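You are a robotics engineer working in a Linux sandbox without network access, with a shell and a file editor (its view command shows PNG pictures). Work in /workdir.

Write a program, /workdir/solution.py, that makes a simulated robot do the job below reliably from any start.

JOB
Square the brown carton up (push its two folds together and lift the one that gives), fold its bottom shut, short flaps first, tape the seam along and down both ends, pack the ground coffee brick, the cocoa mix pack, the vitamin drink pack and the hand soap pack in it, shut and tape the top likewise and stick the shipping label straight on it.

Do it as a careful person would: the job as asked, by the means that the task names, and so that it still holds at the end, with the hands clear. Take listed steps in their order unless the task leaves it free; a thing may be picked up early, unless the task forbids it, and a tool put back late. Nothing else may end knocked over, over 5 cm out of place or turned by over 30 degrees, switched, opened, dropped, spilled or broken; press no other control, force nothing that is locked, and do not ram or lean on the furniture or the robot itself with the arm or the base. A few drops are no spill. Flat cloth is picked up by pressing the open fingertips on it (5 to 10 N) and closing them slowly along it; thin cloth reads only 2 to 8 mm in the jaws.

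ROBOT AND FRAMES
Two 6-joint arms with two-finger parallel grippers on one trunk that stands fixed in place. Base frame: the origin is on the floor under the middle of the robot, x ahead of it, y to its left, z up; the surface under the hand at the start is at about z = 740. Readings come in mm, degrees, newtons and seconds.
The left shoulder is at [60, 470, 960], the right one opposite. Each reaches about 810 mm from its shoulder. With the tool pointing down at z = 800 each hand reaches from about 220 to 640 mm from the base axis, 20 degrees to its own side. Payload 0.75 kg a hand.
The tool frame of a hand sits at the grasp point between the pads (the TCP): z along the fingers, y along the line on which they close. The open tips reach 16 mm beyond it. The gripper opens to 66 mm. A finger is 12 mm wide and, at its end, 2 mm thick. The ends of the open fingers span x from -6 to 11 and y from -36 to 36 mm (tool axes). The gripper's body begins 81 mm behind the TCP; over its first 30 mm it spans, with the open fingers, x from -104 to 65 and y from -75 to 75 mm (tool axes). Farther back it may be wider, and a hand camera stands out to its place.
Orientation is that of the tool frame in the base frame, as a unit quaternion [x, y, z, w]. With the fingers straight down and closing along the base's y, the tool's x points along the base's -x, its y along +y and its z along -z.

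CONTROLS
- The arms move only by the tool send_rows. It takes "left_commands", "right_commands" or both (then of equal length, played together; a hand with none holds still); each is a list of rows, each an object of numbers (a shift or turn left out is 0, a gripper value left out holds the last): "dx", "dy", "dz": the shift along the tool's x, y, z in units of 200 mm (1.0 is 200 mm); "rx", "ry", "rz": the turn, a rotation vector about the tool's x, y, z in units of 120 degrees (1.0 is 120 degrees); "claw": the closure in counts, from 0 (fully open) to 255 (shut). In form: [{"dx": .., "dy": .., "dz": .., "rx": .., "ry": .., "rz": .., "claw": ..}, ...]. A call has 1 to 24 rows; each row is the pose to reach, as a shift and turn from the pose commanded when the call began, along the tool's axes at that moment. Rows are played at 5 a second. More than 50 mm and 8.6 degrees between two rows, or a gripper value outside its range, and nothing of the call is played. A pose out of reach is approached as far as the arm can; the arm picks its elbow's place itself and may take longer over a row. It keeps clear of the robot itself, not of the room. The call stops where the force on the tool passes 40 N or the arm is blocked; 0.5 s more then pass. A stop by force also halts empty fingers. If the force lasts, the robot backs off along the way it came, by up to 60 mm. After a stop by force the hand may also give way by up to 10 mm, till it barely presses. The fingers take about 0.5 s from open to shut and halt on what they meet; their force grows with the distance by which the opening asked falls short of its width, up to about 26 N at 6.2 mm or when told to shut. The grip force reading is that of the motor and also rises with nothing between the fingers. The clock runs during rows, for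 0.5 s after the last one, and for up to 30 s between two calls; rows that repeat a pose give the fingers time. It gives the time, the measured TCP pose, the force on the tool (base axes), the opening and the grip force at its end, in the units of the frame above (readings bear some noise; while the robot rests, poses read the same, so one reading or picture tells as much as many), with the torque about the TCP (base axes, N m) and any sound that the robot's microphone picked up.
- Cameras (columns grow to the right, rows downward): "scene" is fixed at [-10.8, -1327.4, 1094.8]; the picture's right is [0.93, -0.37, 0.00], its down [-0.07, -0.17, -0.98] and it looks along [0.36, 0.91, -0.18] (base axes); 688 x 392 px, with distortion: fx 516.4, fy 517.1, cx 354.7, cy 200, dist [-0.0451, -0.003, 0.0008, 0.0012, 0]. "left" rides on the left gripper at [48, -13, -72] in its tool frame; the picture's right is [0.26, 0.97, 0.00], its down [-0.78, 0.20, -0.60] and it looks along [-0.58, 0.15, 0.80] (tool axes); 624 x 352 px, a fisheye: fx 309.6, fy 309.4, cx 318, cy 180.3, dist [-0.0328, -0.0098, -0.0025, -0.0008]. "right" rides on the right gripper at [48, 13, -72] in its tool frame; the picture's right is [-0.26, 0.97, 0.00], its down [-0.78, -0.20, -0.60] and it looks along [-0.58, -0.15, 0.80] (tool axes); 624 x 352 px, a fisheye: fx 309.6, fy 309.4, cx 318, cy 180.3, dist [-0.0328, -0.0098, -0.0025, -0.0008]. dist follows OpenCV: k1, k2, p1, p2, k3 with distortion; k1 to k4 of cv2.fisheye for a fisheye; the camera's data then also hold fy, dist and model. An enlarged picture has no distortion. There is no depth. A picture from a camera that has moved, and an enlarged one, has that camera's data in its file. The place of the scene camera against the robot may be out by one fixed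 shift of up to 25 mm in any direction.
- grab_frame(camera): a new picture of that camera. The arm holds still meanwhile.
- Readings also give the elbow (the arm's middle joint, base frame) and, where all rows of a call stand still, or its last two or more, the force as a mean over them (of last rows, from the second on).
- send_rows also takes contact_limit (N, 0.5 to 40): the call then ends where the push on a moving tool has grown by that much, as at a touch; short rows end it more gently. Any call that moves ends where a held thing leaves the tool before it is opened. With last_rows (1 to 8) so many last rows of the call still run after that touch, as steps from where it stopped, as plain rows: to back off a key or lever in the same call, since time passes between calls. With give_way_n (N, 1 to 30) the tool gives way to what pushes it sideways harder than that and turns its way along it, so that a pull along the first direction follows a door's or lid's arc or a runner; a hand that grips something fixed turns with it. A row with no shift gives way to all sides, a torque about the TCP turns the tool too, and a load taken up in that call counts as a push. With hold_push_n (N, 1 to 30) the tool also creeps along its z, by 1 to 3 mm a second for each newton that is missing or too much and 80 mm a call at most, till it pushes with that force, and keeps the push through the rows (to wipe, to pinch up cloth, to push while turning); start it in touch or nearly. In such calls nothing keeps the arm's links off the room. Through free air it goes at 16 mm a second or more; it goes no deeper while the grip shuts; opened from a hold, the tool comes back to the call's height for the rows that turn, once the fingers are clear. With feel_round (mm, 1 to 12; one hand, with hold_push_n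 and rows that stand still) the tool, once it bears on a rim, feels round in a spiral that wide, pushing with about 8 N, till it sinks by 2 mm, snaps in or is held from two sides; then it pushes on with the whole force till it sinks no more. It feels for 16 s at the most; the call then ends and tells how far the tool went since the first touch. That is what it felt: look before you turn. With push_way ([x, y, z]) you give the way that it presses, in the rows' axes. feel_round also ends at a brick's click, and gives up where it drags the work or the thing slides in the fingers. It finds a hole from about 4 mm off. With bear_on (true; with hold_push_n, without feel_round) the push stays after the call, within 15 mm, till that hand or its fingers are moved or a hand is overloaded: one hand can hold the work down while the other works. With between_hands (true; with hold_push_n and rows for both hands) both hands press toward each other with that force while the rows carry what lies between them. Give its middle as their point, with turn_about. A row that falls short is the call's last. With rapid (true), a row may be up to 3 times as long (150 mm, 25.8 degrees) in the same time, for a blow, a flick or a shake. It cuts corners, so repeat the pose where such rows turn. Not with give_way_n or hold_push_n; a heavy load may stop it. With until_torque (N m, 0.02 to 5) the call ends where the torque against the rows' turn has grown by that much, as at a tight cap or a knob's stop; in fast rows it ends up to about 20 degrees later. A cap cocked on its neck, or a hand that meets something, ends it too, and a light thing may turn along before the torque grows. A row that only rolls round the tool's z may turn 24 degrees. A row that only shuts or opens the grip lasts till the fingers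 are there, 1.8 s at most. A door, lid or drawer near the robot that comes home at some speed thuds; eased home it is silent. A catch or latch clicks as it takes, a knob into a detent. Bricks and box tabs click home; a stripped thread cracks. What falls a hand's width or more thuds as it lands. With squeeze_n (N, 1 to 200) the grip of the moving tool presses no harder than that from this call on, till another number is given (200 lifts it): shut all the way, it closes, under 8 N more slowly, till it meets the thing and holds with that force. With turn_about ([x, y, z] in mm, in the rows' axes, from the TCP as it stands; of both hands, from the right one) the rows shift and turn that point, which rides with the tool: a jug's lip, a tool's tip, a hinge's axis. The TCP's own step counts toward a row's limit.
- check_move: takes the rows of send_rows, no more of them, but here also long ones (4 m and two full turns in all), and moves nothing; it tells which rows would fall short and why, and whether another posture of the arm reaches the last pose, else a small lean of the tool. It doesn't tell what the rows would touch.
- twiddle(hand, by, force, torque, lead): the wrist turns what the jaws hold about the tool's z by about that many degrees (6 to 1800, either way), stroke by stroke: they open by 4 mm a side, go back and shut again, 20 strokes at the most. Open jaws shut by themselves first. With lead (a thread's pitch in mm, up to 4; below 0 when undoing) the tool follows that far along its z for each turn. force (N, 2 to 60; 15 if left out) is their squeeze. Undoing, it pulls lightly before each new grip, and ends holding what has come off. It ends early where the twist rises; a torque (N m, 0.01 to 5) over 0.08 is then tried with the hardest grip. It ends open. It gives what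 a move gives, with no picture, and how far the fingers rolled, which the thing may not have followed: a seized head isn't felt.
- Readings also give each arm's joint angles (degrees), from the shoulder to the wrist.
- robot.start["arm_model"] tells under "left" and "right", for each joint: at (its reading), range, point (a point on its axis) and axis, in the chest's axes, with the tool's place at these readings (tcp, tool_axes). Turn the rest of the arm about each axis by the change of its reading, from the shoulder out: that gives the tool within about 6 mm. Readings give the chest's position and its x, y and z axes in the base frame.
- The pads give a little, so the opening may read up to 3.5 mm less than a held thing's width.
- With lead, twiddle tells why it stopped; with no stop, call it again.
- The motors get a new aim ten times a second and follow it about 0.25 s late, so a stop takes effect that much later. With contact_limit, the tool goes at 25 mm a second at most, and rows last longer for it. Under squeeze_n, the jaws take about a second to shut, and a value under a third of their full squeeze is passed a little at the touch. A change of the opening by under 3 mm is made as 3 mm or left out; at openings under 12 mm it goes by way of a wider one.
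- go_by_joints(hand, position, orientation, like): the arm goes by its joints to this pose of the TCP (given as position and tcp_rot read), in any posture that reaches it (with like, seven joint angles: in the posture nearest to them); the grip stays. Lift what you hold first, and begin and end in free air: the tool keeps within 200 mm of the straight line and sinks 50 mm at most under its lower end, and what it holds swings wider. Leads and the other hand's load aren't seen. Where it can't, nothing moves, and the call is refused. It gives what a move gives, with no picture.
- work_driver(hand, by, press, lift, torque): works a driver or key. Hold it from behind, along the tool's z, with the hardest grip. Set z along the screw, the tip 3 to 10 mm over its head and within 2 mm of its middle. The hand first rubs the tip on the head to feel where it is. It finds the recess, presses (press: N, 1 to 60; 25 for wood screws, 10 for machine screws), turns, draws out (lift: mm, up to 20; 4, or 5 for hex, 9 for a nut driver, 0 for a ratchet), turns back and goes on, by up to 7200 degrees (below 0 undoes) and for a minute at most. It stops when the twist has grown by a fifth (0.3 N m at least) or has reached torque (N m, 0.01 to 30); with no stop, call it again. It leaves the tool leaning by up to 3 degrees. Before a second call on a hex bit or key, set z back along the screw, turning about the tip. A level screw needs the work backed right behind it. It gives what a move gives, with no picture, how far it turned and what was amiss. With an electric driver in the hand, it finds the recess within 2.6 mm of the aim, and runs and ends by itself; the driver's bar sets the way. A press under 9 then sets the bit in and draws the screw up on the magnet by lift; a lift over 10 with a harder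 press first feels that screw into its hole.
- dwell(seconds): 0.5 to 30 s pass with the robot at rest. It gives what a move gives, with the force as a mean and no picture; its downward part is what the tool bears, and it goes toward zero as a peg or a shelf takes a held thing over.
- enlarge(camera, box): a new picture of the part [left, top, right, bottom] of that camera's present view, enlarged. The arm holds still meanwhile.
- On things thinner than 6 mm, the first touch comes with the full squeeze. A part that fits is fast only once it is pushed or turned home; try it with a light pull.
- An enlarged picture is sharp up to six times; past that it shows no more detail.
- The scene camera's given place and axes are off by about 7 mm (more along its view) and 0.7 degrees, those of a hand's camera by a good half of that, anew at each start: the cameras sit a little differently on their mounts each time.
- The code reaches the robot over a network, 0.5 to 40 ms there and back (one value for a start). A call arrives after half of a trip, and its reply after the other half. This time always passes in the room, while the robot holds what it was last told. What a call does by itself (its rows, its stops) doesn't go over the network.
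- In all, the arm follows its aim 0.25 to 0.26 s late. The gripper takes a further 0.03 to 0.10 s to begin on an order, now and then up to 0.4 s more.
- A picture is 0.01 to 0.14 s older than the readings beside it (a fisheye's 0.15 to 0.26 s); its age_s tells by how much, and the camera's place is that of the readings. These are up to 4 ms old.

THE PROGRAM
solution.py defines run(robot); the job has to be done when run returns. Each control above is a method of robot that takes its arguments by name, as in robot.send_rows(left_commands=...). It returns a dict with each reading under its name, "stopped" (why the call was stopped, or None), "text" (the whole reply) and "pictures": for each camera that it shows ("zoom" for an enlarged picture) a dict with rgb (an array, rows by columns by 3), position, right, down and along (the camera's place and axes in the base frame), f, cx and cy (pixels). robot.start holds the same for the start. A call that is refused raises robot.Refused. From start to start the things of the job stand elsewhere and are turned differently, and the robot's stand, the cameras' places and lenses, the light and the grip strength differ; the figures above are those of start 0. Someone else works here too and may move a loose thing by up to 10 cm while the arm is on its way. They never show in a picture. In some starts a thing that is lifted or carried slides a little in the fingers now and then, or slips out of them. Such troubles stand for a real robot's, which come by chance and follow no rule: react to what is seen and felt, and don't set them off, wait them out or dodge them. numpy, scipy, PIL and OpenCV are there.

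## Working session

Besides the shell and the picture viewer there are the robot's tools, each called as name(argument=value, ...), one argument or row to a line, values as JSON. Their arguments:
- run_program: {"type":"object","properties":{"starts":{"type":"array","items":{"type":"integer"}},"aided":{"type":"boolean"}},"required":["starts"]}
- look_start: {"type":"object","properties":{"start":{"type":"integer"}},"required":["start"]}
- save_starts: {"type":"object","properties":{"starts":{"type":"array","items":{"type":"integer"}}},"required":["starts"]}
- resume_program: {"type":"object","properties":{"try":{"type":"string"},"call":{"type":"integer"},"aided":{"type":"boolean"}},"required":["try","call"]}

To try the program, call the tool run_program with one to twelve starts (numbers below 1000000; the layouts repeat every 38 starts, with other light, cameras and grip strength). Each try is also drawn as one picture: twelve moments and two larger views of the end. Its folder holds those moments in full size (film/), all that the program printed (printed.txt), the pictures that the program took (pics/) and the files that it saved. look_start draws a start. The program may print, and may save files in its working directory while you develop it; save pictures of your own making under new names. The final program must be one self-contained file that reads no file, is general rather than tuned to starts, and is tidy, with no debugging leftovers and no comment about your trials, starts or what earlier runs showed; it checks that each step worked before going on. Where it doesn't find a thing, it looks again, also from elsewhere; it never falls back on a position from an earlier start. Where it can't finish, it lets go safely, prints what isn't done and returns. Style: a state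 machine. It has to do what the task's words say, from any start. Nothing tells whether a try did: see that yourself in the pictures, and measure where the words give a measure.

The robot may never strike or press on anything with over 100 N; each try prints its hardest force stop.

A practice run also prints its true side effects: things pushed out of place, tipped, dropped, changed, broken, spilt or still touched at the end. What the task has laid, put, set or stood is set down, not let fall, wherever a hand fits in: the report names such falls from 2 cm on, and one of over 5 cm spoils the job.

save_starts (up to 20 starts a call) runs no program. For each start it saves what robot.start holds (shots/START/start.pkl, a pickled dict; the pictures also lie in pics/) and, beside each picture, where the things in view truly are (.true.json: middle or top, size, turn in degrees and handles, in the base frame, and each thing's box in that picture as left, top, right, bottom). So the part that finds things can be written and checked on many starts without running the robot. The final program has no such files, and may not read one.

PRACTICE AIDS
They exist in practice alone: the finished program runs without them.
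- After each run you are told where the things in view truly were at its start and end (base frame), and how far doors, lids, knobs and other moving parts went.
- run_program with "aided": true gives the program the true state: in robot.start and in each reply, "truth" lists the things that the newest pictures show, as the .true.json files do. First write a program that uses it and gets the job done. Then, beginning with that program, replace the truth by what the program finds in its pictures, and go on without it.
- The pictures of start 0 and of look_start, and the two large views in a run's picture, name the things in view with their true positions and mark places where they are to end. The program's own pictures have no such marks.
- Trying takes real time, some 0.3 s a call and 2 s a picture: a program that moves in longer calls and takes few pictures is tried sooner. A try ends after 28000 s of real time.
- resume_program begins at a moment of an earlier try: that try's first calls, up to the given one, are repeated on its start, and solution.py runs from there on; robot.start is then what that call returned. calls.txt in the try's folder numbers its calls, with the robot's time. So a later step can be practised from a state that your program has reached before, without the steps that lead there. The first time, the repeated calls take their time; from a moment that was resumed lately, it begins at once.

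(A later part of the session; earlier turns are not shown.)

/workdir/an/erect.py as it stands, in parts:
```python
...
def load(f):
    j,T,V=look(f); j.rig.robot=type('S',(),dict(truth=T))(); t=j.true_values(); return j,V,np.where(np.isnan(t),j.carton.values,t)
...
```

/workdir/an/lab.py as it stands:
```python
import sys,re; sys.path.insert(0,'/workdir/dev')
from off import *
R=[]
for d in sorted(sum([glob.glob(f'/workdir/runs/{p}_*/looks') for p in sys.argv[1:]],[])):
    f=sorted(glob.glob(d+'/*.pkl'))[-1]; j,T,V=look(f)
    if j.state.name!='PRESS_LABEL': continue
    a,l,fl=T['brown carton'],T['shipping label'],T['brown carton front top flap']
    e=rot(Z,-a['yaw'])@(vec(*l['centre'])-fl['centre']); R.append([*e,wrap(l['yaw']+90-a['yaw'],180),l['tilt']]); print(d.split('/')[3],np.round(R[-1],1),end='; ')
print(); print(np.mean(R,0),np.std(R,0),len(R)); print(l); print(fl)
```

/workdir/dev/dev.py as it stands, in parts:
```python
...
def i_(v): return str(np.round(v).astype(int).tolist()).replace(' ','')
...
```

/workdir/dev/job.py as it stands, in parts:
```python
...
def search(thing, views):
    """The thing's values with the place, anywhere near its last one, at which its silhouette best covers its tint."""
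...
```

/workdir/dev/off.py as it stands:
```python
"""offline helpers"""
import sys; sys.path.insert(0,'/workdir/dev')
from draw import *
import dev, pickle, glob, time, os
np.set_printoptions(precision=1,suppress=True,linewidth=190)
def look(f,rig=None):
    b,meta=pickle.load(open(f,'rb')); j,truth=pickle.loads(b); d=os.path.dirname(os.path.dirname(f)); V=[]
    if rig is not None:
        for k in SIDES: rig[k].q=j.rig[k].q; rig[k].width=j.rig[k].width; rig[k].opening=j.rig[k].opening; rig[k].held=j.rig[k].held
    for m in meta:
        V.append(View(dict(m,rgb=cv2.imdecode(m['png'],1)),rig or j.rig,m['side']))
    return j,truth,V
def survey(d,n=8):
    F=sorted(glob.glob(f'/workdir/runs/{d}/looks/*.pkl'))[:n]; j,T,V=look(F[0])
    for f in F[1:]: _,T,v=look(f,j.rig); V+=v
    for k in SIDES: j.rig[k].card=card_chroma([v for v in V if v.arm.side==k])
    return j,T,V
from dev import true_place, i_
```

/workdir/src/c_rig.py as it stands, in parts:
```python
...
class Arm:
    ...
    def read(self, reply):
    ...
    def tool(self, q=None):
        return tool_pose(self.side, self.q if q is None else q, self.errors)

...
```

run_program(
  starts=[117,118,119,120,121,122,123,124],
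  aided=true,
)

```text
start 117: the program ran to its end; ended at 734 s after 427 calls; force stops 0; side effects: none; picture: runs/137_start117/film.png
truly, at the start (base frame, mm): brown carton middle [420.0, -185.0, 742.0], turned -90.0 degrees; ground coffee brick middle [315.0, 70.0, 760.0], turned 140.0 degrees; brown carton inside top [375.0, -185.0, 818.0], turned -90.0 degrees; cocoa mix pack middle [320.0, 167.0, 758.0], turned -4.0 degrees; vitamin drink pack middle [447.0, -21.0, 755.0], turned -7.0 degrees; hand soap pack middle [457.0, 192.0, 755.0], turned -129.0 degrees; shipping label middle [545.0, 50.0, 815.0], turned -90.0 degrees; brown carton back wall middle [420.0, -335.0, 751.0], turned to 178.0 degrees (shut 90.0, open 0.0); brown carton back bottom flap middle [331.0, -335.0, 751.0], turned to 0.0 degrees (shut 90.0, open 0.0); brown carton back top flap middle [509.0, -335.0, 751.0], turned to 0.0 degrees (shut 90.0, open 0.0); brown carton left wall middle [420.0, -150.0, 748.0], turned to 2.0 degrees (shut 90.0, open 0.0); brown carton right bottom flap middle [335.0, -370.0, 744.0], turned to -0.0 degrees (shut 90.0, open 0.0); brown carton front bottom flap middle [331.0, -185.0, 742.0], turned to 0.0 degrees (shut 90.0, open 0.0); brown carton front top flap middle [509.0, -185.0, 742.0], turned to 0.0 degrees (shut 90.0, open 0.0); brown carton left bottom flap middle [335.0, -150.0, 748.0], turned to 0.0 degrees (shut 90.0, open 0.0); brown carton left top flap middle [505.0, -150.0, 748.0], turned to 0.0 degrees (shut 90.0, open 0.0)
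truly, at the end (base frame, mm): brown carton middle [378.0, -11.0, 866.0], turned 166.0 degrees; ground coffee brick middle [535.0, 305.0, 760.0], turned -179.0 degrees; brown carton inside top [360.0, -86.0, 911.0], turned 166.0 degrees; cocoa mix pack middle [400.0, 348.0, 758.0], turned 1.0 degrees; vitamin drink pack middle [373.0, 256.0, 755.0], turned 0.0 degrees; shipping label middle [545.0, 50.0, 815.0], turned -90.0 degrees; brown carton back bottom flap middle [344.0, -122.0, 917.0], turned to 90.1 degrees (shut 90.0, open 0.0); brown carton back wall middle [335.0, -159.0, 866.0], turned to 92.6 degrees (shut 90.0, open 0.0); brown carton left bottom flap middle [429.0, -101.0, 913.0], turned to 90.0 degrees (shut 90.0, open 0.0); brown carton left wall middle [465.0, -112.0, 866.0], turned to 87.4 degrees (shut 90.0, open 0.0); red tape gun middle [572.0, -568.0, 769.0], turned 114.0 degrees; brown carton front bottom flap middle [369.0, -48.0, 917.0], turned to 90.3 degrees (shut 90.0, open 0.0); brown carton right bottom flap middle [285.0, -69.0, 913.0], turned to 90.0 degrees (shut 90.0, open 0.0); brown carton back top flap middle [335.0, -158.0, 778.0], turned to 1.8 degrees (shut 90.0, open 0.0); brown carton left top flap middle [465.0, -112.0, 782.0], turned to -0.0 degrees (shut 90.0, open 0.0); brown carton right wall middle [248.0, -58.0, 866.0], turned to 87.4 degrees (shut 90.0, open 0.0)
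truly, parts that move: brown carton back wall turns from 90 (shut) to 0 (open) degrees: 178 at the start, 45 to 178 on the way, 92.6 at the end; brown carton back bottom flap turns from 90 (shut) to 0 (open) degrees: 0 at the start, -64 to 90.5 on the way, 90.1 at the end; brown carton back top flap turns from 90 (shut) to 0 (open) degrees: 0 at the start, -2.1 to 5.4 on the way, 1.8 at the end; brown carton left wall turns from 90 (shut) to 0 (open) degrees: 2 at the start, 2 to 135.1 on the way, 87.4 at the end; brown carton right bottom flap turns from 90 (shut) to 0 (open) degrees: -0 at the start, -0 to 127.2 on the way, 90 at the end; brown carton front bottom flap turns from 90 (shut) to 0 (open) degrees: 0 at the start, -65.2 to 90.3 on the way, 90.3 at the end; brown carton front top flap turns from 90 (shut) to 0 (open) degrees: 0 at the start, -3.9 to 1.6 on the way, -3.6 at the end; brown carton left bottom flap turns from 90 (shut) to 0 (open) degrees: 0 at the start, 0 to 127.1 on the way, 90 at the end

start 118: the program ran to its end; ended at 1383 s after 789 calls; force stops 0; side effects: none; picture: runs/137_start118/film.png
truly, at the start (base frame, mm): brown carton middle [328.0, -158.0, 742.0], turned -72.0 degrees; ground coffee brick middle [342.0, 27.0, 760.0], turned -19.0 degrees; brown carton inside top [285.0, -172.0, 818.0], turned -72.0 degrees; cocoa mix pack middle [216.0, 130.0, 758.0], turned -87.0 degrees; vitamin drink pack middle [327.0, 227.0, 755.0], turned 149.0 degrees; hand soap pack middle [417.0, 124.0, 755.0], turned -6.0 degrees; shipping label middle [542.0, 39.0, 815.0], turned -83.0 degrees; brown carton left top flap middle [398.0, -98.0, 748.0], turned to 0.0 degrees (shut 90.0, open 0.0); label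 feeder middle [568.0, 42.0, 777.0], turned -83.0 degrees; brown carton left wall middle [317.0, -124.0, 748.0], turned to 2.0 degrees (shut 90.0, open 0.0); brown carton back wall middle [374.0, -300.0, 751.0], turned to 178.0 degrees (shut 90.0, open 0.0); brown carton back top flap middle [459.0, -273.0, 751.0], turned to 0.0 degrees (shut 90.0, open 0.0); brown carton front top flap middle [412.0, -130.0, 742.0], turned to 0.0 degrees (shut 90.0, open 0.0); brown carton back bottom flap middle [290.0, -328.0, 751.0], turned to 0.0 degrees (shut 90.0, open 0.0); brown carton front bottom flap middle [243.0, -185.0, 742.0], turned to 0.0 degrees (shut 90.0, open 0.0); brown carton left bottom flap middle [236.0, -151.0, 748.0], turned to 0.0 degrees (shut 90.0, open 0.0)
truly, at the end (base frame, mm): brown carton middle [395.0, -93.0, 792.0], turned -20.0 degrees; shipping label middle [383.0, -128.0, 845.0], turned -110.0 degrees; brown carton back top flap middle [362.0, -204.0, 843.0], turned to 89.9 degrees (shut 90.0, open 0.0); brown carton right top flap middle [441.0, -193.0, 839.0], turned to 90.0 degrees (shut 90.0, open 0.0); red tape gun middle [429.0, -498.0, 769.0], turned 17.0 degrees; brown carton back wall middle [349.0, -240.0, 792.0], turned to 92.5 degrees (shut 90.0, open 0.0); brown carton right wall middle [477.0, -204.0, 792.0], turned to 87.5 degrees (shut 90.0, open 0.0); brown carton front top flap middle [382.0, -129.0, 843.0], turned to 90.3 degrees (shut 90.0, open 0.0); brown carton left top flap middle [303.0, -140.0, 839.0], turned to 90.0 degrees (shut 90.0, open 0.0); brown carton left wall middle [267.0, -129.0, 792.0], turned to 87.5 degrees (shut 90.0, open 0.0); brown carton front bottom flap middle [382.0, -129.0, 742.0], turned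 to 90.0 degrees (shut 90.0, open 0.0)
truly, parts that move: brown carton left top flap turns from 90 (shut) to 0 (open) degrees: 0 at the start, 0 to 129.7 on the way, 90 at the end; brown carton left wall turns from 90 (shut) to 0 (open) degrees: 2 at the start, 2 to 135 on the way, 87.5 at the end; brown carton back wall turns from 90 (shut) to 0 (open) degrees: 178 at the start, 45 to 178 on the way, 92.5 at the end; brown carton back top flap turns from 90 (shut) to 0 (open) degrees: 0 at the start, -67.9 to 90.3 on the way, 89.9 at the end; brown carton front top flap turns from 90 (shut) to 0 (open) degrees: 0 at the start, -66.5 to 90.3 on the way, 90.3 at the end; brown carton back bottom flap turns from 90 (shut) to 0 (open) degrees: 0 at the start, -67.4 to 90.7 on the way, 90 at the end; brown carton front bottom flap turns from 90 (shut) to 0 (open) degrees: 0 at the start, -66.9 to 90.3 on the way, 90 at the end; brown carton left bottom flap turns from 90 (shut) to 0 (open) degrees: 0 at the start, 0 to 132.2 on the way, 89.7 at the end

start 119: the program ran to its end; ended at 1401 s after 793 calls; force stops 0; side effects: none; picture: runs/137_start119/film.png
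truly, at the start (base frame, mm): brown carton middle [414.0, -76.0, 742.0], turned -67.0 degrees; ground coffee brick middle [351.0, 153.0, 760.0], turned 85.0 degrees; brown carton inside top [372.0, -93.0, 818.0], turned -67.0 degrees; cocoa mix pack middle [387.0, 307.0, 758.0], turned 129.0 degrees; vitamin drink pack middle [478.0, 152.0, 755.0], turned 86.0 degrees; hand soap pack middle [585.0, 290.0, 755.0], turned -43.0 degrees; shipping label middle [643.0, 142.0, 815.0], turned -72.0 degrees; brown carton left bottom flap middle [322.0, -77.0, 748.0], turned to 0.0 degrees (shut 90.0, open 0.0); brown carton front bottom flap middle [332.0, -110.0, 742.0], turned to 0.0 degrees (shut 90.0, open 0.0); brown carton left wall middle [400.0, -44.0, 748.0], turned to 2.0 degrees (shut 90.0, open 0.0); brown carton left top flap middle [478.0, -11.0, 748.0], turned to 0.0 degrees (shut 90.0, open 0.0); brown carton back bottom flap middle [390.0, -249.0, 751.0], turned to 0.0 degrees (shut 90.0, open 0.0); brown carton front top flap middle [496.0, -42.0, 742.0], turned to 0.0 degrees (shut 90.0, open 0.0); brown carton back wall middle [472.0, -214.0, 751.0], turned to 178.0 degrees (shut 90.0, open 0.0); brown carton right bottom flap middle [407.0, -280.0, 744.0], turned to -0.0 degrees (shut 90.0, open 0.0); brown carton right wall middle [485.0, -247.0, 744.0], turned to 2.0 degrees (shut 90.0, open 0.0)
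truly, at the end (base frame, mm): brown carton middle [420.0, 10.0, 792.0], turned -17.0 degrees; shipping label middle [410.0, -27.0, 845.0], turned -107.0 degrees; red tape gun middle [507.0, -523.0, 769.0], turned 21.0 degrees; brown carton back top flap middle [391.0, -102.0, 843.0], turned to 89.9 degrees (shut 90.0, open 0.0); brown carton back wall middle [380.0, -139.0, 792.0], turned to 92.4 degrees (shut 90.0, open 0.0); brown carton right top flap middle [470.0, -88.0, 839.0], turned to 90.0 degrees (shut 90.0, open 0.0); brown carton right wall middle [507.0, -98.0, 792.0], turned to 87.6 degrees (shut 90.0, open 0.0); brown carton left top flap middle [330.0, -42.0, 839.0], turned to 90.0 degrees (shut 90.0, open 0.0); brown carton front top flap middle [408.0, -27.0, 843.0], turned to 90.3 degrees (shut 90.0, open 0.0); brown carton back bottom flap middle [391.0, -102.0, 742.0], turned to 90.0 degrees (shut 90.0, open 0.0)
truly, parts that move: brown carton left bottom flap turns from 90 (shut) to 0 (open) degrees: 0 at the start, 0 to 136 on the way, 89.7 at the end; brown carton front bottom flap turns from 90 (shut) to 0 (open) degrees: 0 at the start, -53.8 to 90.3 on the way, 90 at the end; brown carton left wall turns from 90 (shut) to 0 (open) degrees: 2 at the start, 2 to 135 on the way, 87.6 at the end; brown carton left top flap turns from 90 (shut) to 0 (open) degrees: 0 at the start, 0 to 128.2 on the way, 90 at the end; brown carton back bottom flap turns from 90 (shut) to 0 (open) degrees: 0 at the start, -53.8 to 90.7 on the way, 90 at the end; brown carton front top flap turns from 90 (shut) to 0 (open) degrees: 0 at the start, -58.3 to 90.3 on the way, 90.3 at the end; brown carton back wall turns from 90 (shut) to 0 (open) degrees: 178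 at the start, 45 to 178 on the way, 92.4 at the end; brown carton right bottom flap turns from 90 (shut) to 0 (open) degrees: -0 at the start, -0 to 127.9 on the way, 89.7 at the end

start 120: the program ran to its end; ended at 1460 s after 853 calls; force stops 0; side effects: none; picture: runs/137_start120/film.png
truly, at the start (base frame, mm): brown carton middle [450.0, -263.0, 742.0], turned -78.0 degrees; ground coffee brick middle [326.0, -60.0, 760.0], turned 19.0 degrees; brown carton inside top [406.0, -272.0, 818.0], turned -78.0 degrees; cocoa mix pack middle [316.0, 46.0, 758.0], turned -158.0 degrees; vitamin drink pack middle [435.0, 65.0, 755.0], turned 141.0 degrees; hand soap pack middle [317.0, 169.0, 755.0], turned 8.0 degrees; shipping label middle [589.0, -33.0, 815.0], turned -122.0 degrees; brown carton left bottom flap middle [359.0, -246.0, 748.0], turned to 0.0 degrees (shut 90.0, open 0.0); brown carton front bottom flap middle [363.0, -281.0, 742.0], turned to 0.0 degrees (shut 90.0, open 0.0); brown carton back bottom flap middle [394.0, -428.0, 751.0], turned to 0.0 degrees (shut 90.0, open 0.0); brown carton left wall middle [442.0, -228.0, 748.0], turned to 2.0 degrees (shut 90.0, open 0.0); brown carton back wall middle [481.0, -409.0, 751.0], turned to 178.0 degrees (shut 90.0, open 0.0); brown carton right bottom flap middle [405.0, -461.0, 744.0], turned to -0.0 degrees (shut 90.0, open 0.0); brown carton right wall middle [488.0, -444.0, 744.0], turned to 2.0 degrees (shut 90.0, open 0.0); brown carton left top flap middle [525.0, -211.0, 748.0], turned to 0.0 degrees (shut 90.0, open 0.0); brown carton front top flap middle [536.0, -244.0, 742.0], turned to 0.0 degrees (shut 90.0, open 0.0)
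truly, at the end (base frame, mm): brown carton middle [396.0, -40.0, 792.0], turned -25.0 degrees; shipping label middle [382.0, -74.0, 845.0], turned -115.0 degrees; brown carton right top flap middle [432.0, -144.0, 839.0], turned to 90.0 degrees (shut 90.0, open 0.0); brown carton back top flap middle [352.0, -147.0, 843.0], turned to 89.8 degrees (shut 90.0, open 0.0); brown carton back wall middle [336.0, -182.0, 792.0], turned to 92.5 degrees (shut 90.0, open 0.0); brown carton right wall middle [467.0, -159.0, 792.0], turned to 87.5 degrees (shut 90.0, open 0.0); brown carton front top flap middle [379.0, -75.0, 843.0], turned to 90.3 degrees (shut 90.0, open 0.0); red tape gun middle [524.0, -654.0, 769.0], turned 7.0 degrees; brown carton back bottom flap middle [352.0, -147.0, 742.0], turned to 90.0 degrees (shut 90.0, open 0.0)
truly, parts that move: brown carton left bottom flap turns from 90 (shut) to 0 (open) degrees: 0 at the start, 0 to 132.2 on the way, 89.7 at the end; brown carton front bottom flap turns from 90 (shut) to 0 (open) degrees: 0 at the start, -66.7 to 90.3 on the way, 90 at the end; brown carton back bottom flap turns from 90 (shut) to 0 (open) degrees: 0 at the start, -66.9 to 90.7 on the way, 90 at the end; brown carton left wall turns from 90 (shut) to 0 (open) degrees: 2 at the start, 2 to 135 on the way, 87.5 at the end; brown carton back wall turns from 90 (shut) to 0 (open) degrees: 178 at the start, 45 to 178 on the way, 92.5 at the end; brown carton right bottom flap turns from 90 (shut) to 0 (open) degrees: -0 at the start, -0 to 130.2 on the way, 89.7 at the end; brown carton right wall turns from 90 (shut) to 0 (open) degrees: 2 at the start, 2 to 135 on the way, 87.5 at the end; brown carton left top flap turns from 90 (shut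) to 0 (open) degrees: 0 at the start, 0 to 133.1 on the way, 90 at the end

start 121: the program ran to its end; ended at 1377 s after 790 calls; force stops 0; side effects: none; picture: runs/137_start121/film.png
truly, at the start (base frame, mm): brown carton middle [384.0, -113.0, 742.0], turned -75.0 degrees; ground coffee brick middle [351.0, 131.0, 760.0], turned -41.0 degrees; brown carton inside top [341.0, -125.0, 818.0], turned -75.0 degrees; cocoa mix pack middle [363.0, 275.0, 758.0], turned -157.0 degrees; vitamin drink pack middle [485.0, 156.0, 755.0], turned 175.0 degrees; hand soap pack middle [556.0, 236.0, 755.0], turned 24.0 degrees; shipping label middle [651.0, 111.0, 815.0], turned -103.0 degrees; brown carton left bottom flap middle [293.0, -102.0, 748.0], turned to 0.0 degrees (shut 90.0, open 0.0); brown carton front bottom flap middle [299.0, -136.0, 742.0], turned to 0.0 degrees (shut 90.0, open 0.0); brown carton left wall middle [375.0, -80.0, 748.0], turned to 2.0 degrees (shut 90.0, open 0.0); brown carton left top flap middle [457.0, -58.0, 748.0], turned to 0.0 degrees (shut 90.0, open 0.0); brown carton front top flap middle [470.0, -90.0, 742.0], turned to 0.0 degrees (shut 90.0, open 0.0); brown carton back bottom flap middle [337.0, -281.0, 751.0], turned to 0.0 degrees (shut 90.0, open 0.0); label feeder middle [677.0, 105.0, 777.0], turned -103.0 degrees; brown carton back wall middle [423.0, -258.0, 751.0], turned to 178.0 degrees (shut 90.0, open 0.0); brown carton right bottom flap middle [350.0, -314.0, 744.0], turned to -0.0 degrees (shut 90.0, open 0.0)
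truly, at the end (base frame, mm): brown carton middle [404.0, 9.0, 792.0], turned -17.0 degrees; shipping label middle [393.0, -27.0, 845.0], turned -107.0 degrees; red tape gun middle [482.0, -512.0, 769.0], turned 2.0 degrees; brown carton back top flap middle [376.0, -103.0, 843.0], turned to 89.8 degrees (shut 90.0, open 0.0); brown carton back wall middle [365.0, -140.0, 792.0], turned to 92.4 degrees (shut 90.0, open 0.0); brown carton right top flap middle [454.0, -88.0, 839.0], turned to 90.0 degrees (shut 90.0, open 0.0); brown carton right wall middle [491.0, -98.0, 792.0], turned to 87.6 degrees (shut 90.0, open 0.0); brown carton front top flap middle [393.0, -28.0, 843.0], turned to 90.3 degrees (shut 90.0, open 0.0); brown carton left top flap middle [314.0, -43.0, 839.0], turned to 90.0 degrees (shut 90.0, open 0.0); brown carton back bottom flap middle [376.0, -103.0, 742.0], turned to 90.0 degrees (shut 90.0, open 0.0)
truly, parts that move: brown carton left bottom flap turns from 90 (shut) to 0 (open) degrees: 0 at the start, 0 to 136.8 on the way, 89.7 at the end; brown carton front bottom flap turns from 90 (shut) to 0 (open) degrees: 0 at the start, -54.2 to 90.3 on the way, 90 at the end; brown carton left wall turns from 90 (shut) to 0 (open) degrees: 2 at the start, 2 to 135 on the way, 87.6 at the end; brown carton left top flap turns from 90 (shut) to 0 (open) degrees: 0 at the start, 0 to 134.2 on the way, 90 at the end; brown carton front top flap turns from 90 (shut) to 0 (open) degrees: 0 at the start, -63.6 to 90.3 on the way, 90.3 at the end; brown carton back bottom flap turns from 90 (shut) to 0 (open) degrees: 0 at the start, -53.8 to 90.7 on the way, 90 at the end; brown carton back wall turns from 90 (shut) to 0 (open) degrees: 178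 at the start, 45 to 178 on the way, 92.4 at the end; brown carton right bottom flap turns from 90 (shut) to 0 (open) degrees: -0 at the start, -0 to 130.1 on the way, 89.7 at the end

start 122: the program ran to its end; ended at 1359 s after 779 calls; force stops 0; side effects: none; picture: runs/137_start122/film.png
truly, at the start (base frame, mm): ground coffee brick middle [313.0, 79.0, 760.0], turned -5.0 degrees; brown carton inside top [438.0, -108.0, 818.0], turned -116.0 degrees; cocoa mix pack middle [305.0, 197.0, 758.0], turned 96.0 degrees; vitamin drink pack middle [424.0, 95.0, 755.0], turned -67.0 degrees; hand soap pack middle [556.0, 200.0, 755.0], turned -63.0 degrees; shipping label middle [582.0, 77.0, 815.0], turned -92.0 degrees; brown carton back bottom flap middle [332.0, -223.0, 751.0], turned to 0.0 degrees (shut 90.0, open 0.0); brown carton back wall middle [411.0, -262.0, 751.0], turned to 178.0 degrees (shut 90.0, open 0.0); brown carton right bottom flap middle [319.0, -256.0, 744.0], turned to -0.0 degrees (shut 90.0, open 0.0); brown carton front bottom flap middle [398.0, -88.0, 742.0], turned to 0.0 degrees (shut 90.0, open 0.0); brown carton left bottom flap middle [417.0, -59.0, 748.0], turned to 0.0 degrees (shut 90.0, open 0.0); brown carton left wall middle [494.0, -97.0, 748.0], turned to 2.0 degrees (shut 90.0, open 0.0); brown carton back top flap middle [491.0, -302.0, 751.0], turned to 0.0 degrees (shut 90.0, open 0.0); brown carton front top flap middle [557.0, -168.0, 742.0], turned to 0.0 degrees (shut 90.0, open 0.0); brown carton left top flap middle [570.0, -134.0, 748.0], turned to 0.0 degrees (shut 90.0, open 0.0); label feeder middle [608.0, 76.0, 777.0], turned -92.0 degrees
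truly, at the end (base frame, mm): brown carton middle [398.0, -17.0, 792.0], turned -17.0 degrees; brown carton inside top [376.0, -91.0, 748.0], turned -17.0 degrees; shipping label middle [389.0, -53.0, 845.0], turned -106.0 degrees; red tape gun middle [452.0, -553.0, 769.0], turned 31.0 degrees; brown carton back top flap middle [371.0, -129.0, 843.0], turned to 89.9 degrees (shut 90.0, open 0.0); brown carton right top flap middle [449.0, -114.0, 839.0], turned to 90.0 degrees (shut 90.0, open 0.0); brown carton back wall middle [360.0, -166.0, 792.0], turned to 92.4 degrees (shut 90.0, open 0.0); brown carton right wall middle [486.0, -124.0, 792.0], turned to 87.6 degrees (shut 90.0, open 0.0); brown carton front top flap middle [387.0, -54.0, 843.0], turned to 90.3 degrees (shut 90.0, open 0.0); brown carton left top flap middle [309.0, -69.0, 839.0], turned to 90.0 degrees (shut 90.0, open 0.0); carton leaflet middle [785.0, -313.0, 873.0], turned -74.0 degrees
truly, parts that move: brown carton back bottom flap turns from 90 (shut) to 0 (open) degrees: 0 at the start, -53.2 to 90.7 on the way, 90 at the end; brown carton back wall turns from 90 (shut) to 0 (open) degrees: 178 at the start, 45 to 178 on the way, 92.4 at the end; brown carton right bottom flap turns from 90 (shut) to 0 (open) degrees: -0 at the start, -0 to 129 on the way, 89.7 at the end; brown carton front bottom flap turns from 90 (shut) to 0 (open) degrees: 0 at the start, -54.4 to 90.3 on the way, 90 at the end; brown carton left bottom flap turns from 90 (shut) to 0 (open) degrees: 0 at the start, 0 to 129.6 on the way, 89.7 at the end; brown carton left wall turns from 90 (shut) to 0 (open) degrees: 2 at the start, 2 to 135 on the way, 87.6 at the end; brown carton back top flap turns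 from 90 (shut) to 0 (open) degrees: 0 at the start, -66.9 to 90.3 on the way, 89.9 at the end; brown carton front top flap turns from 90 (shut) to 0 (open) degrees: 0 at the start, -67.5 to 90.3 on the way, 90.3 at the end

start 123: the program ran to its end; ended at 1362 s after 768 calls; force stops 0; side effects: none; picture: runs/137_start123/film.png
truly, at the start (base frame, mm): brown carton middle [468.0, -40.0, 742.0], turned -77.0 degrees; ground coffee brick middle [324.0, 148.0, 760.0], turned -87.0 degrees; brown carton inside top [425.0, -50.0, 818.0], turned -77.0 degrees; cocoa mix pack middle [317.0, 331.0, 758.0], turned 101.0 degrees; vitamin drink pack middle [435.0, 164.0, 755.0], turned -99.0 degrees; hand soap pack middle [412.0, 307.0, 755.0], turned -136.0 degrees; shipping label middle [552.0, 178.0, 815.0], turned -72.0 degrees; brown carton left bottom flap middle [378.0, -25.0, 748.0], turned to 0.0 degrees (shut 90.0, open 0.0); brown carton front bottom flap middle [381.0, -60.0, 742.0], turned to 0.0 degrees (shut 90.0, open 0.0); brown carton left wall middle [460.0, -6.0, 748.0], turned to 2.0 degrees (shut 90.0, open 0.0); brown carton back bottom flap middle [415.0, -206.0, 751.0], turned to 0.0 degrees (shut 90.0, open 0.0); brown carton back wall middle [501.0, -186.0, 751.0], turned to 178.0 degrees (shut 90.0, open 0.0); brown carton left top flap middle [543.0, 13.0, 748.0], turned to 0.0 degrees (shut 90.0, open 0.0); brown carton front top flap middle [555.0, -21.0, 742.0], turned to 0.0 degrees (shut 90.0, open 0.0); label feeder middle [576.0, 187.0, 777.0], turned -72.0 degrees; brown carton back top flap middle [588.0, -167.0, 751.0], turned to 0.0 degrees (shut 90.0, open 0.0)
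truly, at the end (base frame, mm): brown carton middle [392.0, 11.0, 792.0], turned -11.0 degrees; shipping label middle [386.0, -24.0, 845.0], turned -100.0 degrees; red tape gun middle [453.0, -419.0, 769.0], turned 22.0 degrees; brown carton back top flap middle [375.0, -103.0, 843.0], turned to 89.8 degrees (shut 90.0, open 0.0); brown carton back wall middle [368.0, -140.0, 792.0], turned to 92.4 degrees (shut 90.0, open 0.0); brown carton right top flap middle [452.0, -80.0, 839.0], turned to 90.0 degrees (shut 90.0, open 0.0); label feeder middle [576.0, 187.0, 777.0], turned -72.0 degrees; brown carton right wall middle [490.0, -86.0, 792.0], turned to 87.6 degrees (shut 90.0, open 0.0); brown carton left top flap middle [308.0, -49.0, 839.0], turned to 90.0 degrees (shut 90.0, open 0.0); brown carton front top flap middle [384.0, -26.0, 843.0], turned to 90.3 degrees (shut 90.0, open 0.0); brown carton back bottom flap middle [375.0, -103.0, 742.0], turned to 90.0 degrees (shut 90.0, open 0.0)
truly, parts that move: brown carton left bottom flap turns from 90 (shut) to 0 (open) degrees: 0 at the start, 0 to 132.4 on the way, 89.7 at the end; brown carton front bottom flap turns from 90 (shut) to 0 (open) degrees: 0 at the start, -56 to 90.3 on the way, 90 at the end; brown carton left wall turns from 90 (shut) to 0 (open) degrees: 2 at the start, 2 to 135 on the way, 87.6 at the end; brown carton back bottom flap turns from 90 (shut) to 0 (open) degrees: 0 at the start, -54.9 to 90.8 on the way, 90 at the end; brown carton back wall turns from 90 (shut) to 0 (open) degrees: 178 at the start, 45 to 178 on the way, 92.4 at the end; brown carton left top flap turns from 90 (shut) to 0 (open) degrees: 0 at the start, 0 to 129.4 on the way, 90 at the end; brown carton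 front top flap turns from 90 (shut) to 0 (open) degrees: 0 at the start, -67.1 to 90.3 on the way, 90.3 at the end; brown carton back top flap turns from 90 (shut) to 0 (open) degrees: 0 at the start, -67.7 to 90.5 on the way, 89.8 at the end

start 124: the program ran to its end; ended at 1393 s after 801 calls; force stops 0; side effects: none; picture: runs/137_start124/film.png
truly, at the start (base frame, mm): ground coffee brick middle [343.0, -38.0, 760.0], turned 64.0 degrees; brown carton inside top [457.0, -205.0, 818.0], turned -92.0 degrees; cocoa mix pack middle [369.0, 133.0, 758.0], turned -84.0 degrees; vitamin drink pack middle [469.0, 3.0, 755.0], turned 89.0 degrees; hand soap pack middle [564.0, 131.0, 755.0], turned 123.0 degrees; shipping label middle [563.0, -11.0, 815.0], turned -85.0 degrees; brown carton front bottom flap middle [412.0, -204.0, 742.0], turned to 0.0 degrees (shut 90.0, open 0.0); brown carton left bottom flap middle [417.0, -169.0, 748.0], turned to 0.0 degrees (shut 90.0, open 0.0); brown carton back bottom flap middle [407.0, -354.0, 751.0], turned to 0.0 degrees (shut 90.0, open 0.0); brown carton left wall middle [502.0, -172.0, 748.0], turned to 2.0 degrees (shut 90.0, open 0.0); brown carton right bottom flap middle [410.0, -389.0, 744.0], turned to -0.0 degrees (shut 90.0, open 0.0); brown carton back wall middle [496.0, -357.0, 751.0], turned to 178.0 degrees (shut 90.0, open 0.0); brown carton left top flap middle [587.0, -174.0, 748.0], turned to 0.0 degrees (shut 90.0, open 0.0); brown carton front top flap middle [590.0, -210.0, 742.0], turned to 0.0 degrees (shut 90.0, open 0.0); brown carton back top flap middle [585.0, -360.0, 751.0], turned to 0.0 degrees (shut 90.0, open 0.0); label feeder middle [589.0,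 -9.0, 777.0], turned -85.0 degrees
truly, at the end (base frame, mm): brown carton middle [379.0, -80.0, 792.0], turned -26.0 degrees; brown carton inside top [345.0, -148.0, 748.0], turned -26.0 degrees; shipping label middle [363.0, -113.0, 845.0], turned -116.0 degrees; brown carton right top flap middle [413.0, -184.0, 839.0], turned to 90.0 degrees (shut 90.0, open 0.0); brown carton back top flap middle [333.0, -186.0, 843.0], turned to 90.0 degrees (shut 90.0, open 0.0); brown carton right wall middle [448.0, -199.0, 792.0], turned to 87.6 degrees (shut 90.0, open 0.0); brown carton back wall middle [316.0, -220.0, 792.0], turned to 92.4 degrees (shut 90.0, open 0.0); red tape gun middle [454.0, -588.0, 769.0], turned 28.0 degrees; brown carton front top flap middle [362.0, -114.0, 843.0], turned to 90.3 degrees (shut 90.0, open 0.0); brown carton left top flap middle [282.0, -116.0, 839.0], turned to 90.0 degrees (shut 90.0, open 0.0); brown carton front bottom flap middle [362.0, -114.0, 742.0], turned to 90.0 degrees (shut 90.0, open 0.0); brown carton left wall middle [247.0, -100.0, 792.0], turned to 87.6 degrees (shut 90.0, open 0.0)
truly, parts that move: brown carton front bottom flap turns from 90 (shut) to 0 (open) degrees: 0 at the start, -44.5 to 90.3 on the way, 90 at the end; brown carton left bottom flap turns from 90 (shut) to 0 (open) degrees: 0 at the start, 0 to 129.2 on the way, 89.7 at the end; brown carton back bottom flap turns from 90 (shut) to 0 (open) degrees: 0 at the start, -45.2 to 90.7 on the way, 90 at the end; brown carton left wall turns from 90 (shut) to 0 (open) degrees: 2 at the start, 2 to 135 on the way, 87.6 at the end; brown carton right bottom flap turns from 90 (shut) to 0 (open) degrees: -0 at the start, -0 to 136.7 on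 the way, 89.7 at the end; brown carton back wall turns from 90 (shut) to 0 (open) degrees: 178 at the start, 45 to 178 on the way, 92.4 at the end; brown carton left top flap turns from 90 (shut) to 0 (open) degrees: 0 at the start, 0 to 130.6 on the way, 90 at the end; brown carton front top flap turns from 90 (shut) to 0 (open) degrees: 0 at the start, -58.4 to 90.3 on the way, 90.3 at the end
```

```bash
cd /workdir; python3 an/sum.py 137 40 | cut -c1-170; python3 an/lab.py 137
```

```text
== 137_start117 calls 424 t 727 make_room6 recover5 slide_car4 square_up1 fold_shor3 tape_seam1
  [58 t=116 MAKE_ROOM]
  ! 69 stopped in row 5 (left hand): the held thing left the tool; the commanded pose is now the measured one
  MAKE_ROOM: stopped in row 5 (left hand): the held thing left the tool; the commanded pose is now the measured one
  [118 t=196 MAKE_ROOM]
  ! 139 left hand out of reach, approached as far as the arm can: row 3 (row 3: the arm would meet the robot's body; short by 9.0 mm and 0
  [377 t=645 PUT_GUN_BACK]
  ! 379 heard: thud
  ! 379 stopped in row 19 (right hand): the held thing left the tool; the commanded pose is now the measured one
  PUT_GUN_BACK: stopped in row 19 (right hand): the held thing left the tool; the commanded pose is now the measured one
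  [385 t=665 PUT_GUN_BACK]
  PUT_GUN_BACK: the right arm cannot reach [ 603. -599.  759.]
  [403 t=696 PUT_GUN_BACK]
  PUT_GUN_BACK: the right arm cannot reach [ 604. -600.  759.]
  [412 t=710 PUT_GUN_BACK]
  PUT_GUN_BACK: the right arm cannot reach [ 604. -600.  759.]
  [421 t=723 PUT_GUN_BACK]
  PUT_GUN_BACK: the right arm cannot reach [ 603. -599.  759.]
  [424 t=727 GIVE_UP]
  Not done: taping the bottom, packing the ground coffee brick, packing the cocoa mix pack, packing the vitamin drink pack, packing the hand soap pack, 
== 137_start118 calls 766 t 1347 make_room6 slide_car3 square_up1 fold_shor6 tape_seam2 turn_over1 fetch_pac4 clear_way2
  [40 t=87 MAKE_ROOM]
  43 see hand s BAD 0/70 by [0,0,0] err[-26,45,-6]
  [766 t=1347 PRESS_LABEL]
  The job is done.
== 137_start119 calls 770 t 1364 make_room3 slide_car5 square_up1 fold_shor6 tape_seam2 turn_over1 fetch_pac5 recover1 clear_way1
  [429 t=773 FETCH_PACK]
  ! 436 stopped in row 5 (left hand): the held thing left the tool; the commanded pose is now the measured one
  FETCH_PACK: stopped in row 5 (left hand): the held thing left the tool; the commanded pose is now the measured one
  [770 t=1364 PRESS_LABEL]
  The job is done.
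== 137_start120 calls 830 t 1426 make_room6 slide_car4 square_up1 fold_shor6 tape_seam2 turn_over1 fetch_pac4 clear_way3
  [830 t=1426 PRESS_LABEL]
  The job is done.
== 137_start121 calls 767 t 1342 make_room4 slide_car3 square_up1 fold_shor6 tape_seam2 turn_over1 fetch_pac4 clear_way1
  [767 t=1342 PRESS_LABEL]
  The job is done.
== 137_start122 calls 756 t 1324 make_room4 slide_car3 square_up1 fold_shor6 tape_seam2 turn_over1 fetch_pac4 clear_way2
  [675 t=1192 PUT_GUN_BACK]
  slide 14 -8
  [756 t=1324 PRESS_LABEL]
  The job is done.
== 137_start123 calls 745 t 1327 make_room3 slide_car4 square_up1 fold_shor6 tape_seam2 turn_over1 fetch_pac4 clear_way1
  [745 t=1327 PRESS_LABEL]
  The job is done.
== 137_start124 calls 778 t 1358 make_room6 slide_car3 square_up1 fold_shor6 tape_seam2 turn_over1 fetch_pac4 clear_way2
  [778 t=1358 PRESS_LABEL]
  The job is done.
137_start118 [0.6 1.3 2.  0.  0. ]; 137_start119 [1.9 0.6 2.  0.  0. ]; 137_start120 [2.3 2.2 2.  0.  0. ]; 137_start121 [-0.3  1.   2.   0.   0. ]; 137_start122 [1.6 1.5 2.  1.  0. ]; 137_start123 [1.6 2.3 2.  1.  0. ]; 137_start124 [0.5 1.3 2.  0.  0. ]; 
[1.2 1.5 2.  0.3 0. ] [0.9 0.6 0.  0.5 0. ] 7
{'name': 'shipping label', 'centre': [363.0, -113.0, 845.0], 'size': [76.0, 114.0, 0.0], 'yaw': -116.0, 'tilt': 0, 'foot_top_z': [844.0, 845.0]}
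{'name': 'brown carton front top flap', 'centre': [362.0, -114.0, 843.0], 'handles': [[349.0, -140.0, 843.0]], 'moves': 'turns', 'axis': [0.9, -0.44, 0.0], 'pivot': [379.0, -80.0, 843.0], 'now': 90.3, 'shut_open': [90.0, 0.0]}
```

```bash
cd /workdir && cat > an/drops.py <<'EOF'
import sys; sys.path.insert(0,'/workdir/dev')
from off import *
import re
S=[]
for d in sorted(glob.glob('runs/1[1-9]*_start*')):
    if not os.path.exists(d+'/out.txt'): continue
    L=open(d+'/out.txt').read().split('\n'); st=''
    for i,l in enumerate(L):
        m=re.match(r'(\d+) t=(\d+) (\w+)',l)
        if m: prev=st; st=m[3]; n0=int(m[1]); k=0
        if l.startswith('   slide') and st=='PUT_GUN_BACK' and prev=='TAPE_SEAM': S.append([int(x) for x in l.split()[1:]])
        m=re.match(r'\s+! (\d+) stopped in row (\d+) \(right hand\): the held',l)
        if m:
            n=int(m[1]); f=[x for x in sorted(glob.glob(d+'/looks/*.pkl')) if int(x[-8:-4])>n]
            j,T=pickle.loads(pickle.load(open(f[0],'rb'))[0]) if f else (None,None)
            ck=[x for x in sorted(glob.glob(d+'/ck/*RECOVER*')) if int(x.split('/')[-1][:4])==n]
            jj=pickle.load(open(ck[0],'rb'))[0]
            g=[]
            for x in f[:8]:
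                t=pickle.loads(pickle.load(open(x,'rb'))[0])[1].get('red tape gun'); g.append((t['centre'],t['yaw'],t['tilt']))
            w=[re.search(r' w(\d+\.\d)',x) for x in L[max(0,i-14):i]]; w=[x[1] for x in w if x]
            print(d[5:],prev[:9],st[:9],'call +%d'%(n-n0),'row',m[2],'tcp',i_(jj.rig[RIGHT].tool()[:3,3]),'w',w[-1:],'->',g[min(1,len(g)-1)] if g else '',[x.strip() for x in L[i-4:i] if 'slide' in x])
S=np.array(S); print(len(S),np.percentile(S,[5,25,50,75,95,100],axis=0).T)
EOF
python3 an/drops.py
```

```text
110_start13 FETCH_GUN TAPE_SEAM call +16 row 1 tcp [499,-84,1055] w [] -> ([558.0, 85.0, 842.0], -9.0, 173) []
111_start13  TAPE_SEAM call +16 row 1 tcp [500,-83,1056] w [] ->  []
116_start41 TAPE_SEAM PUT_GUN_B call +6 row 8 tcp [400,-601,845] w ['22.6'] -> ([426.0, -589.0, 769.0], 7.0, 0) ['slide 6 -6']
116_start44 FETCH_GUN TAPE_SEAM call +4 row 15 tcp [558,-254,1087] w ['21.8'] -> ([565.0, -306.0, 767.0], 123.0, 176) ['slide 5 -7']
124_start57 TAPE_SEAM PUT_GUN_B call +2 row 23 tcp [457,-482,1015] w ['23.2'] -> ([510.0, -498.0, 769.0], 48.0, 0) []
124_start77 TAPE_SEAM PUT_GUN_B call +2 row 16 tcp [497,-434,1018] w ['22.1'] -> ([682.0, -484.0, 786.0], 66.0, 90) []
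124_start79 FETCH_GUN TAPE_SEAM call +3 row 4 tcp [432,-578,980] w [] -> ([451.0, -632.0, 769.0], 34.0, 0) ['slide 6 -7']
134_start22 TAPE_SEAM PUT_GUN_B call +2 row 15 tcp [543,-388,1042] w ['23.3'] -> ([623.0, -416.0, 769.0], 44.0, 0) []
134_start23 TAPE_SEAM PUT_GUN_B call +6 row 7 tcp [398,-648,867] w ['23.3'] -> ([405.0, -690.0, 769.0], 16.0, 0) ['slide 10 1']
135_start77 PUT_GUN_B PUT_GUN_B call +4 row 5 tcp [483,-581,892] w [] -> ([526.0, -647.0, 786.0], -5.0, 90) ['slide 0 0']
137_start117 TAPE_SEAM PUT_GUN_B call +2 row 19 tcp [429,-470,1009] w ['22.8'] -> ([572.0, -568.0, 769.0], 114.0, 0) []
118 [[ 1.   5.   7.   9.8 14.  21. ]
 [-9.  -6.  -3.  -2.   0.   2. ]]
```

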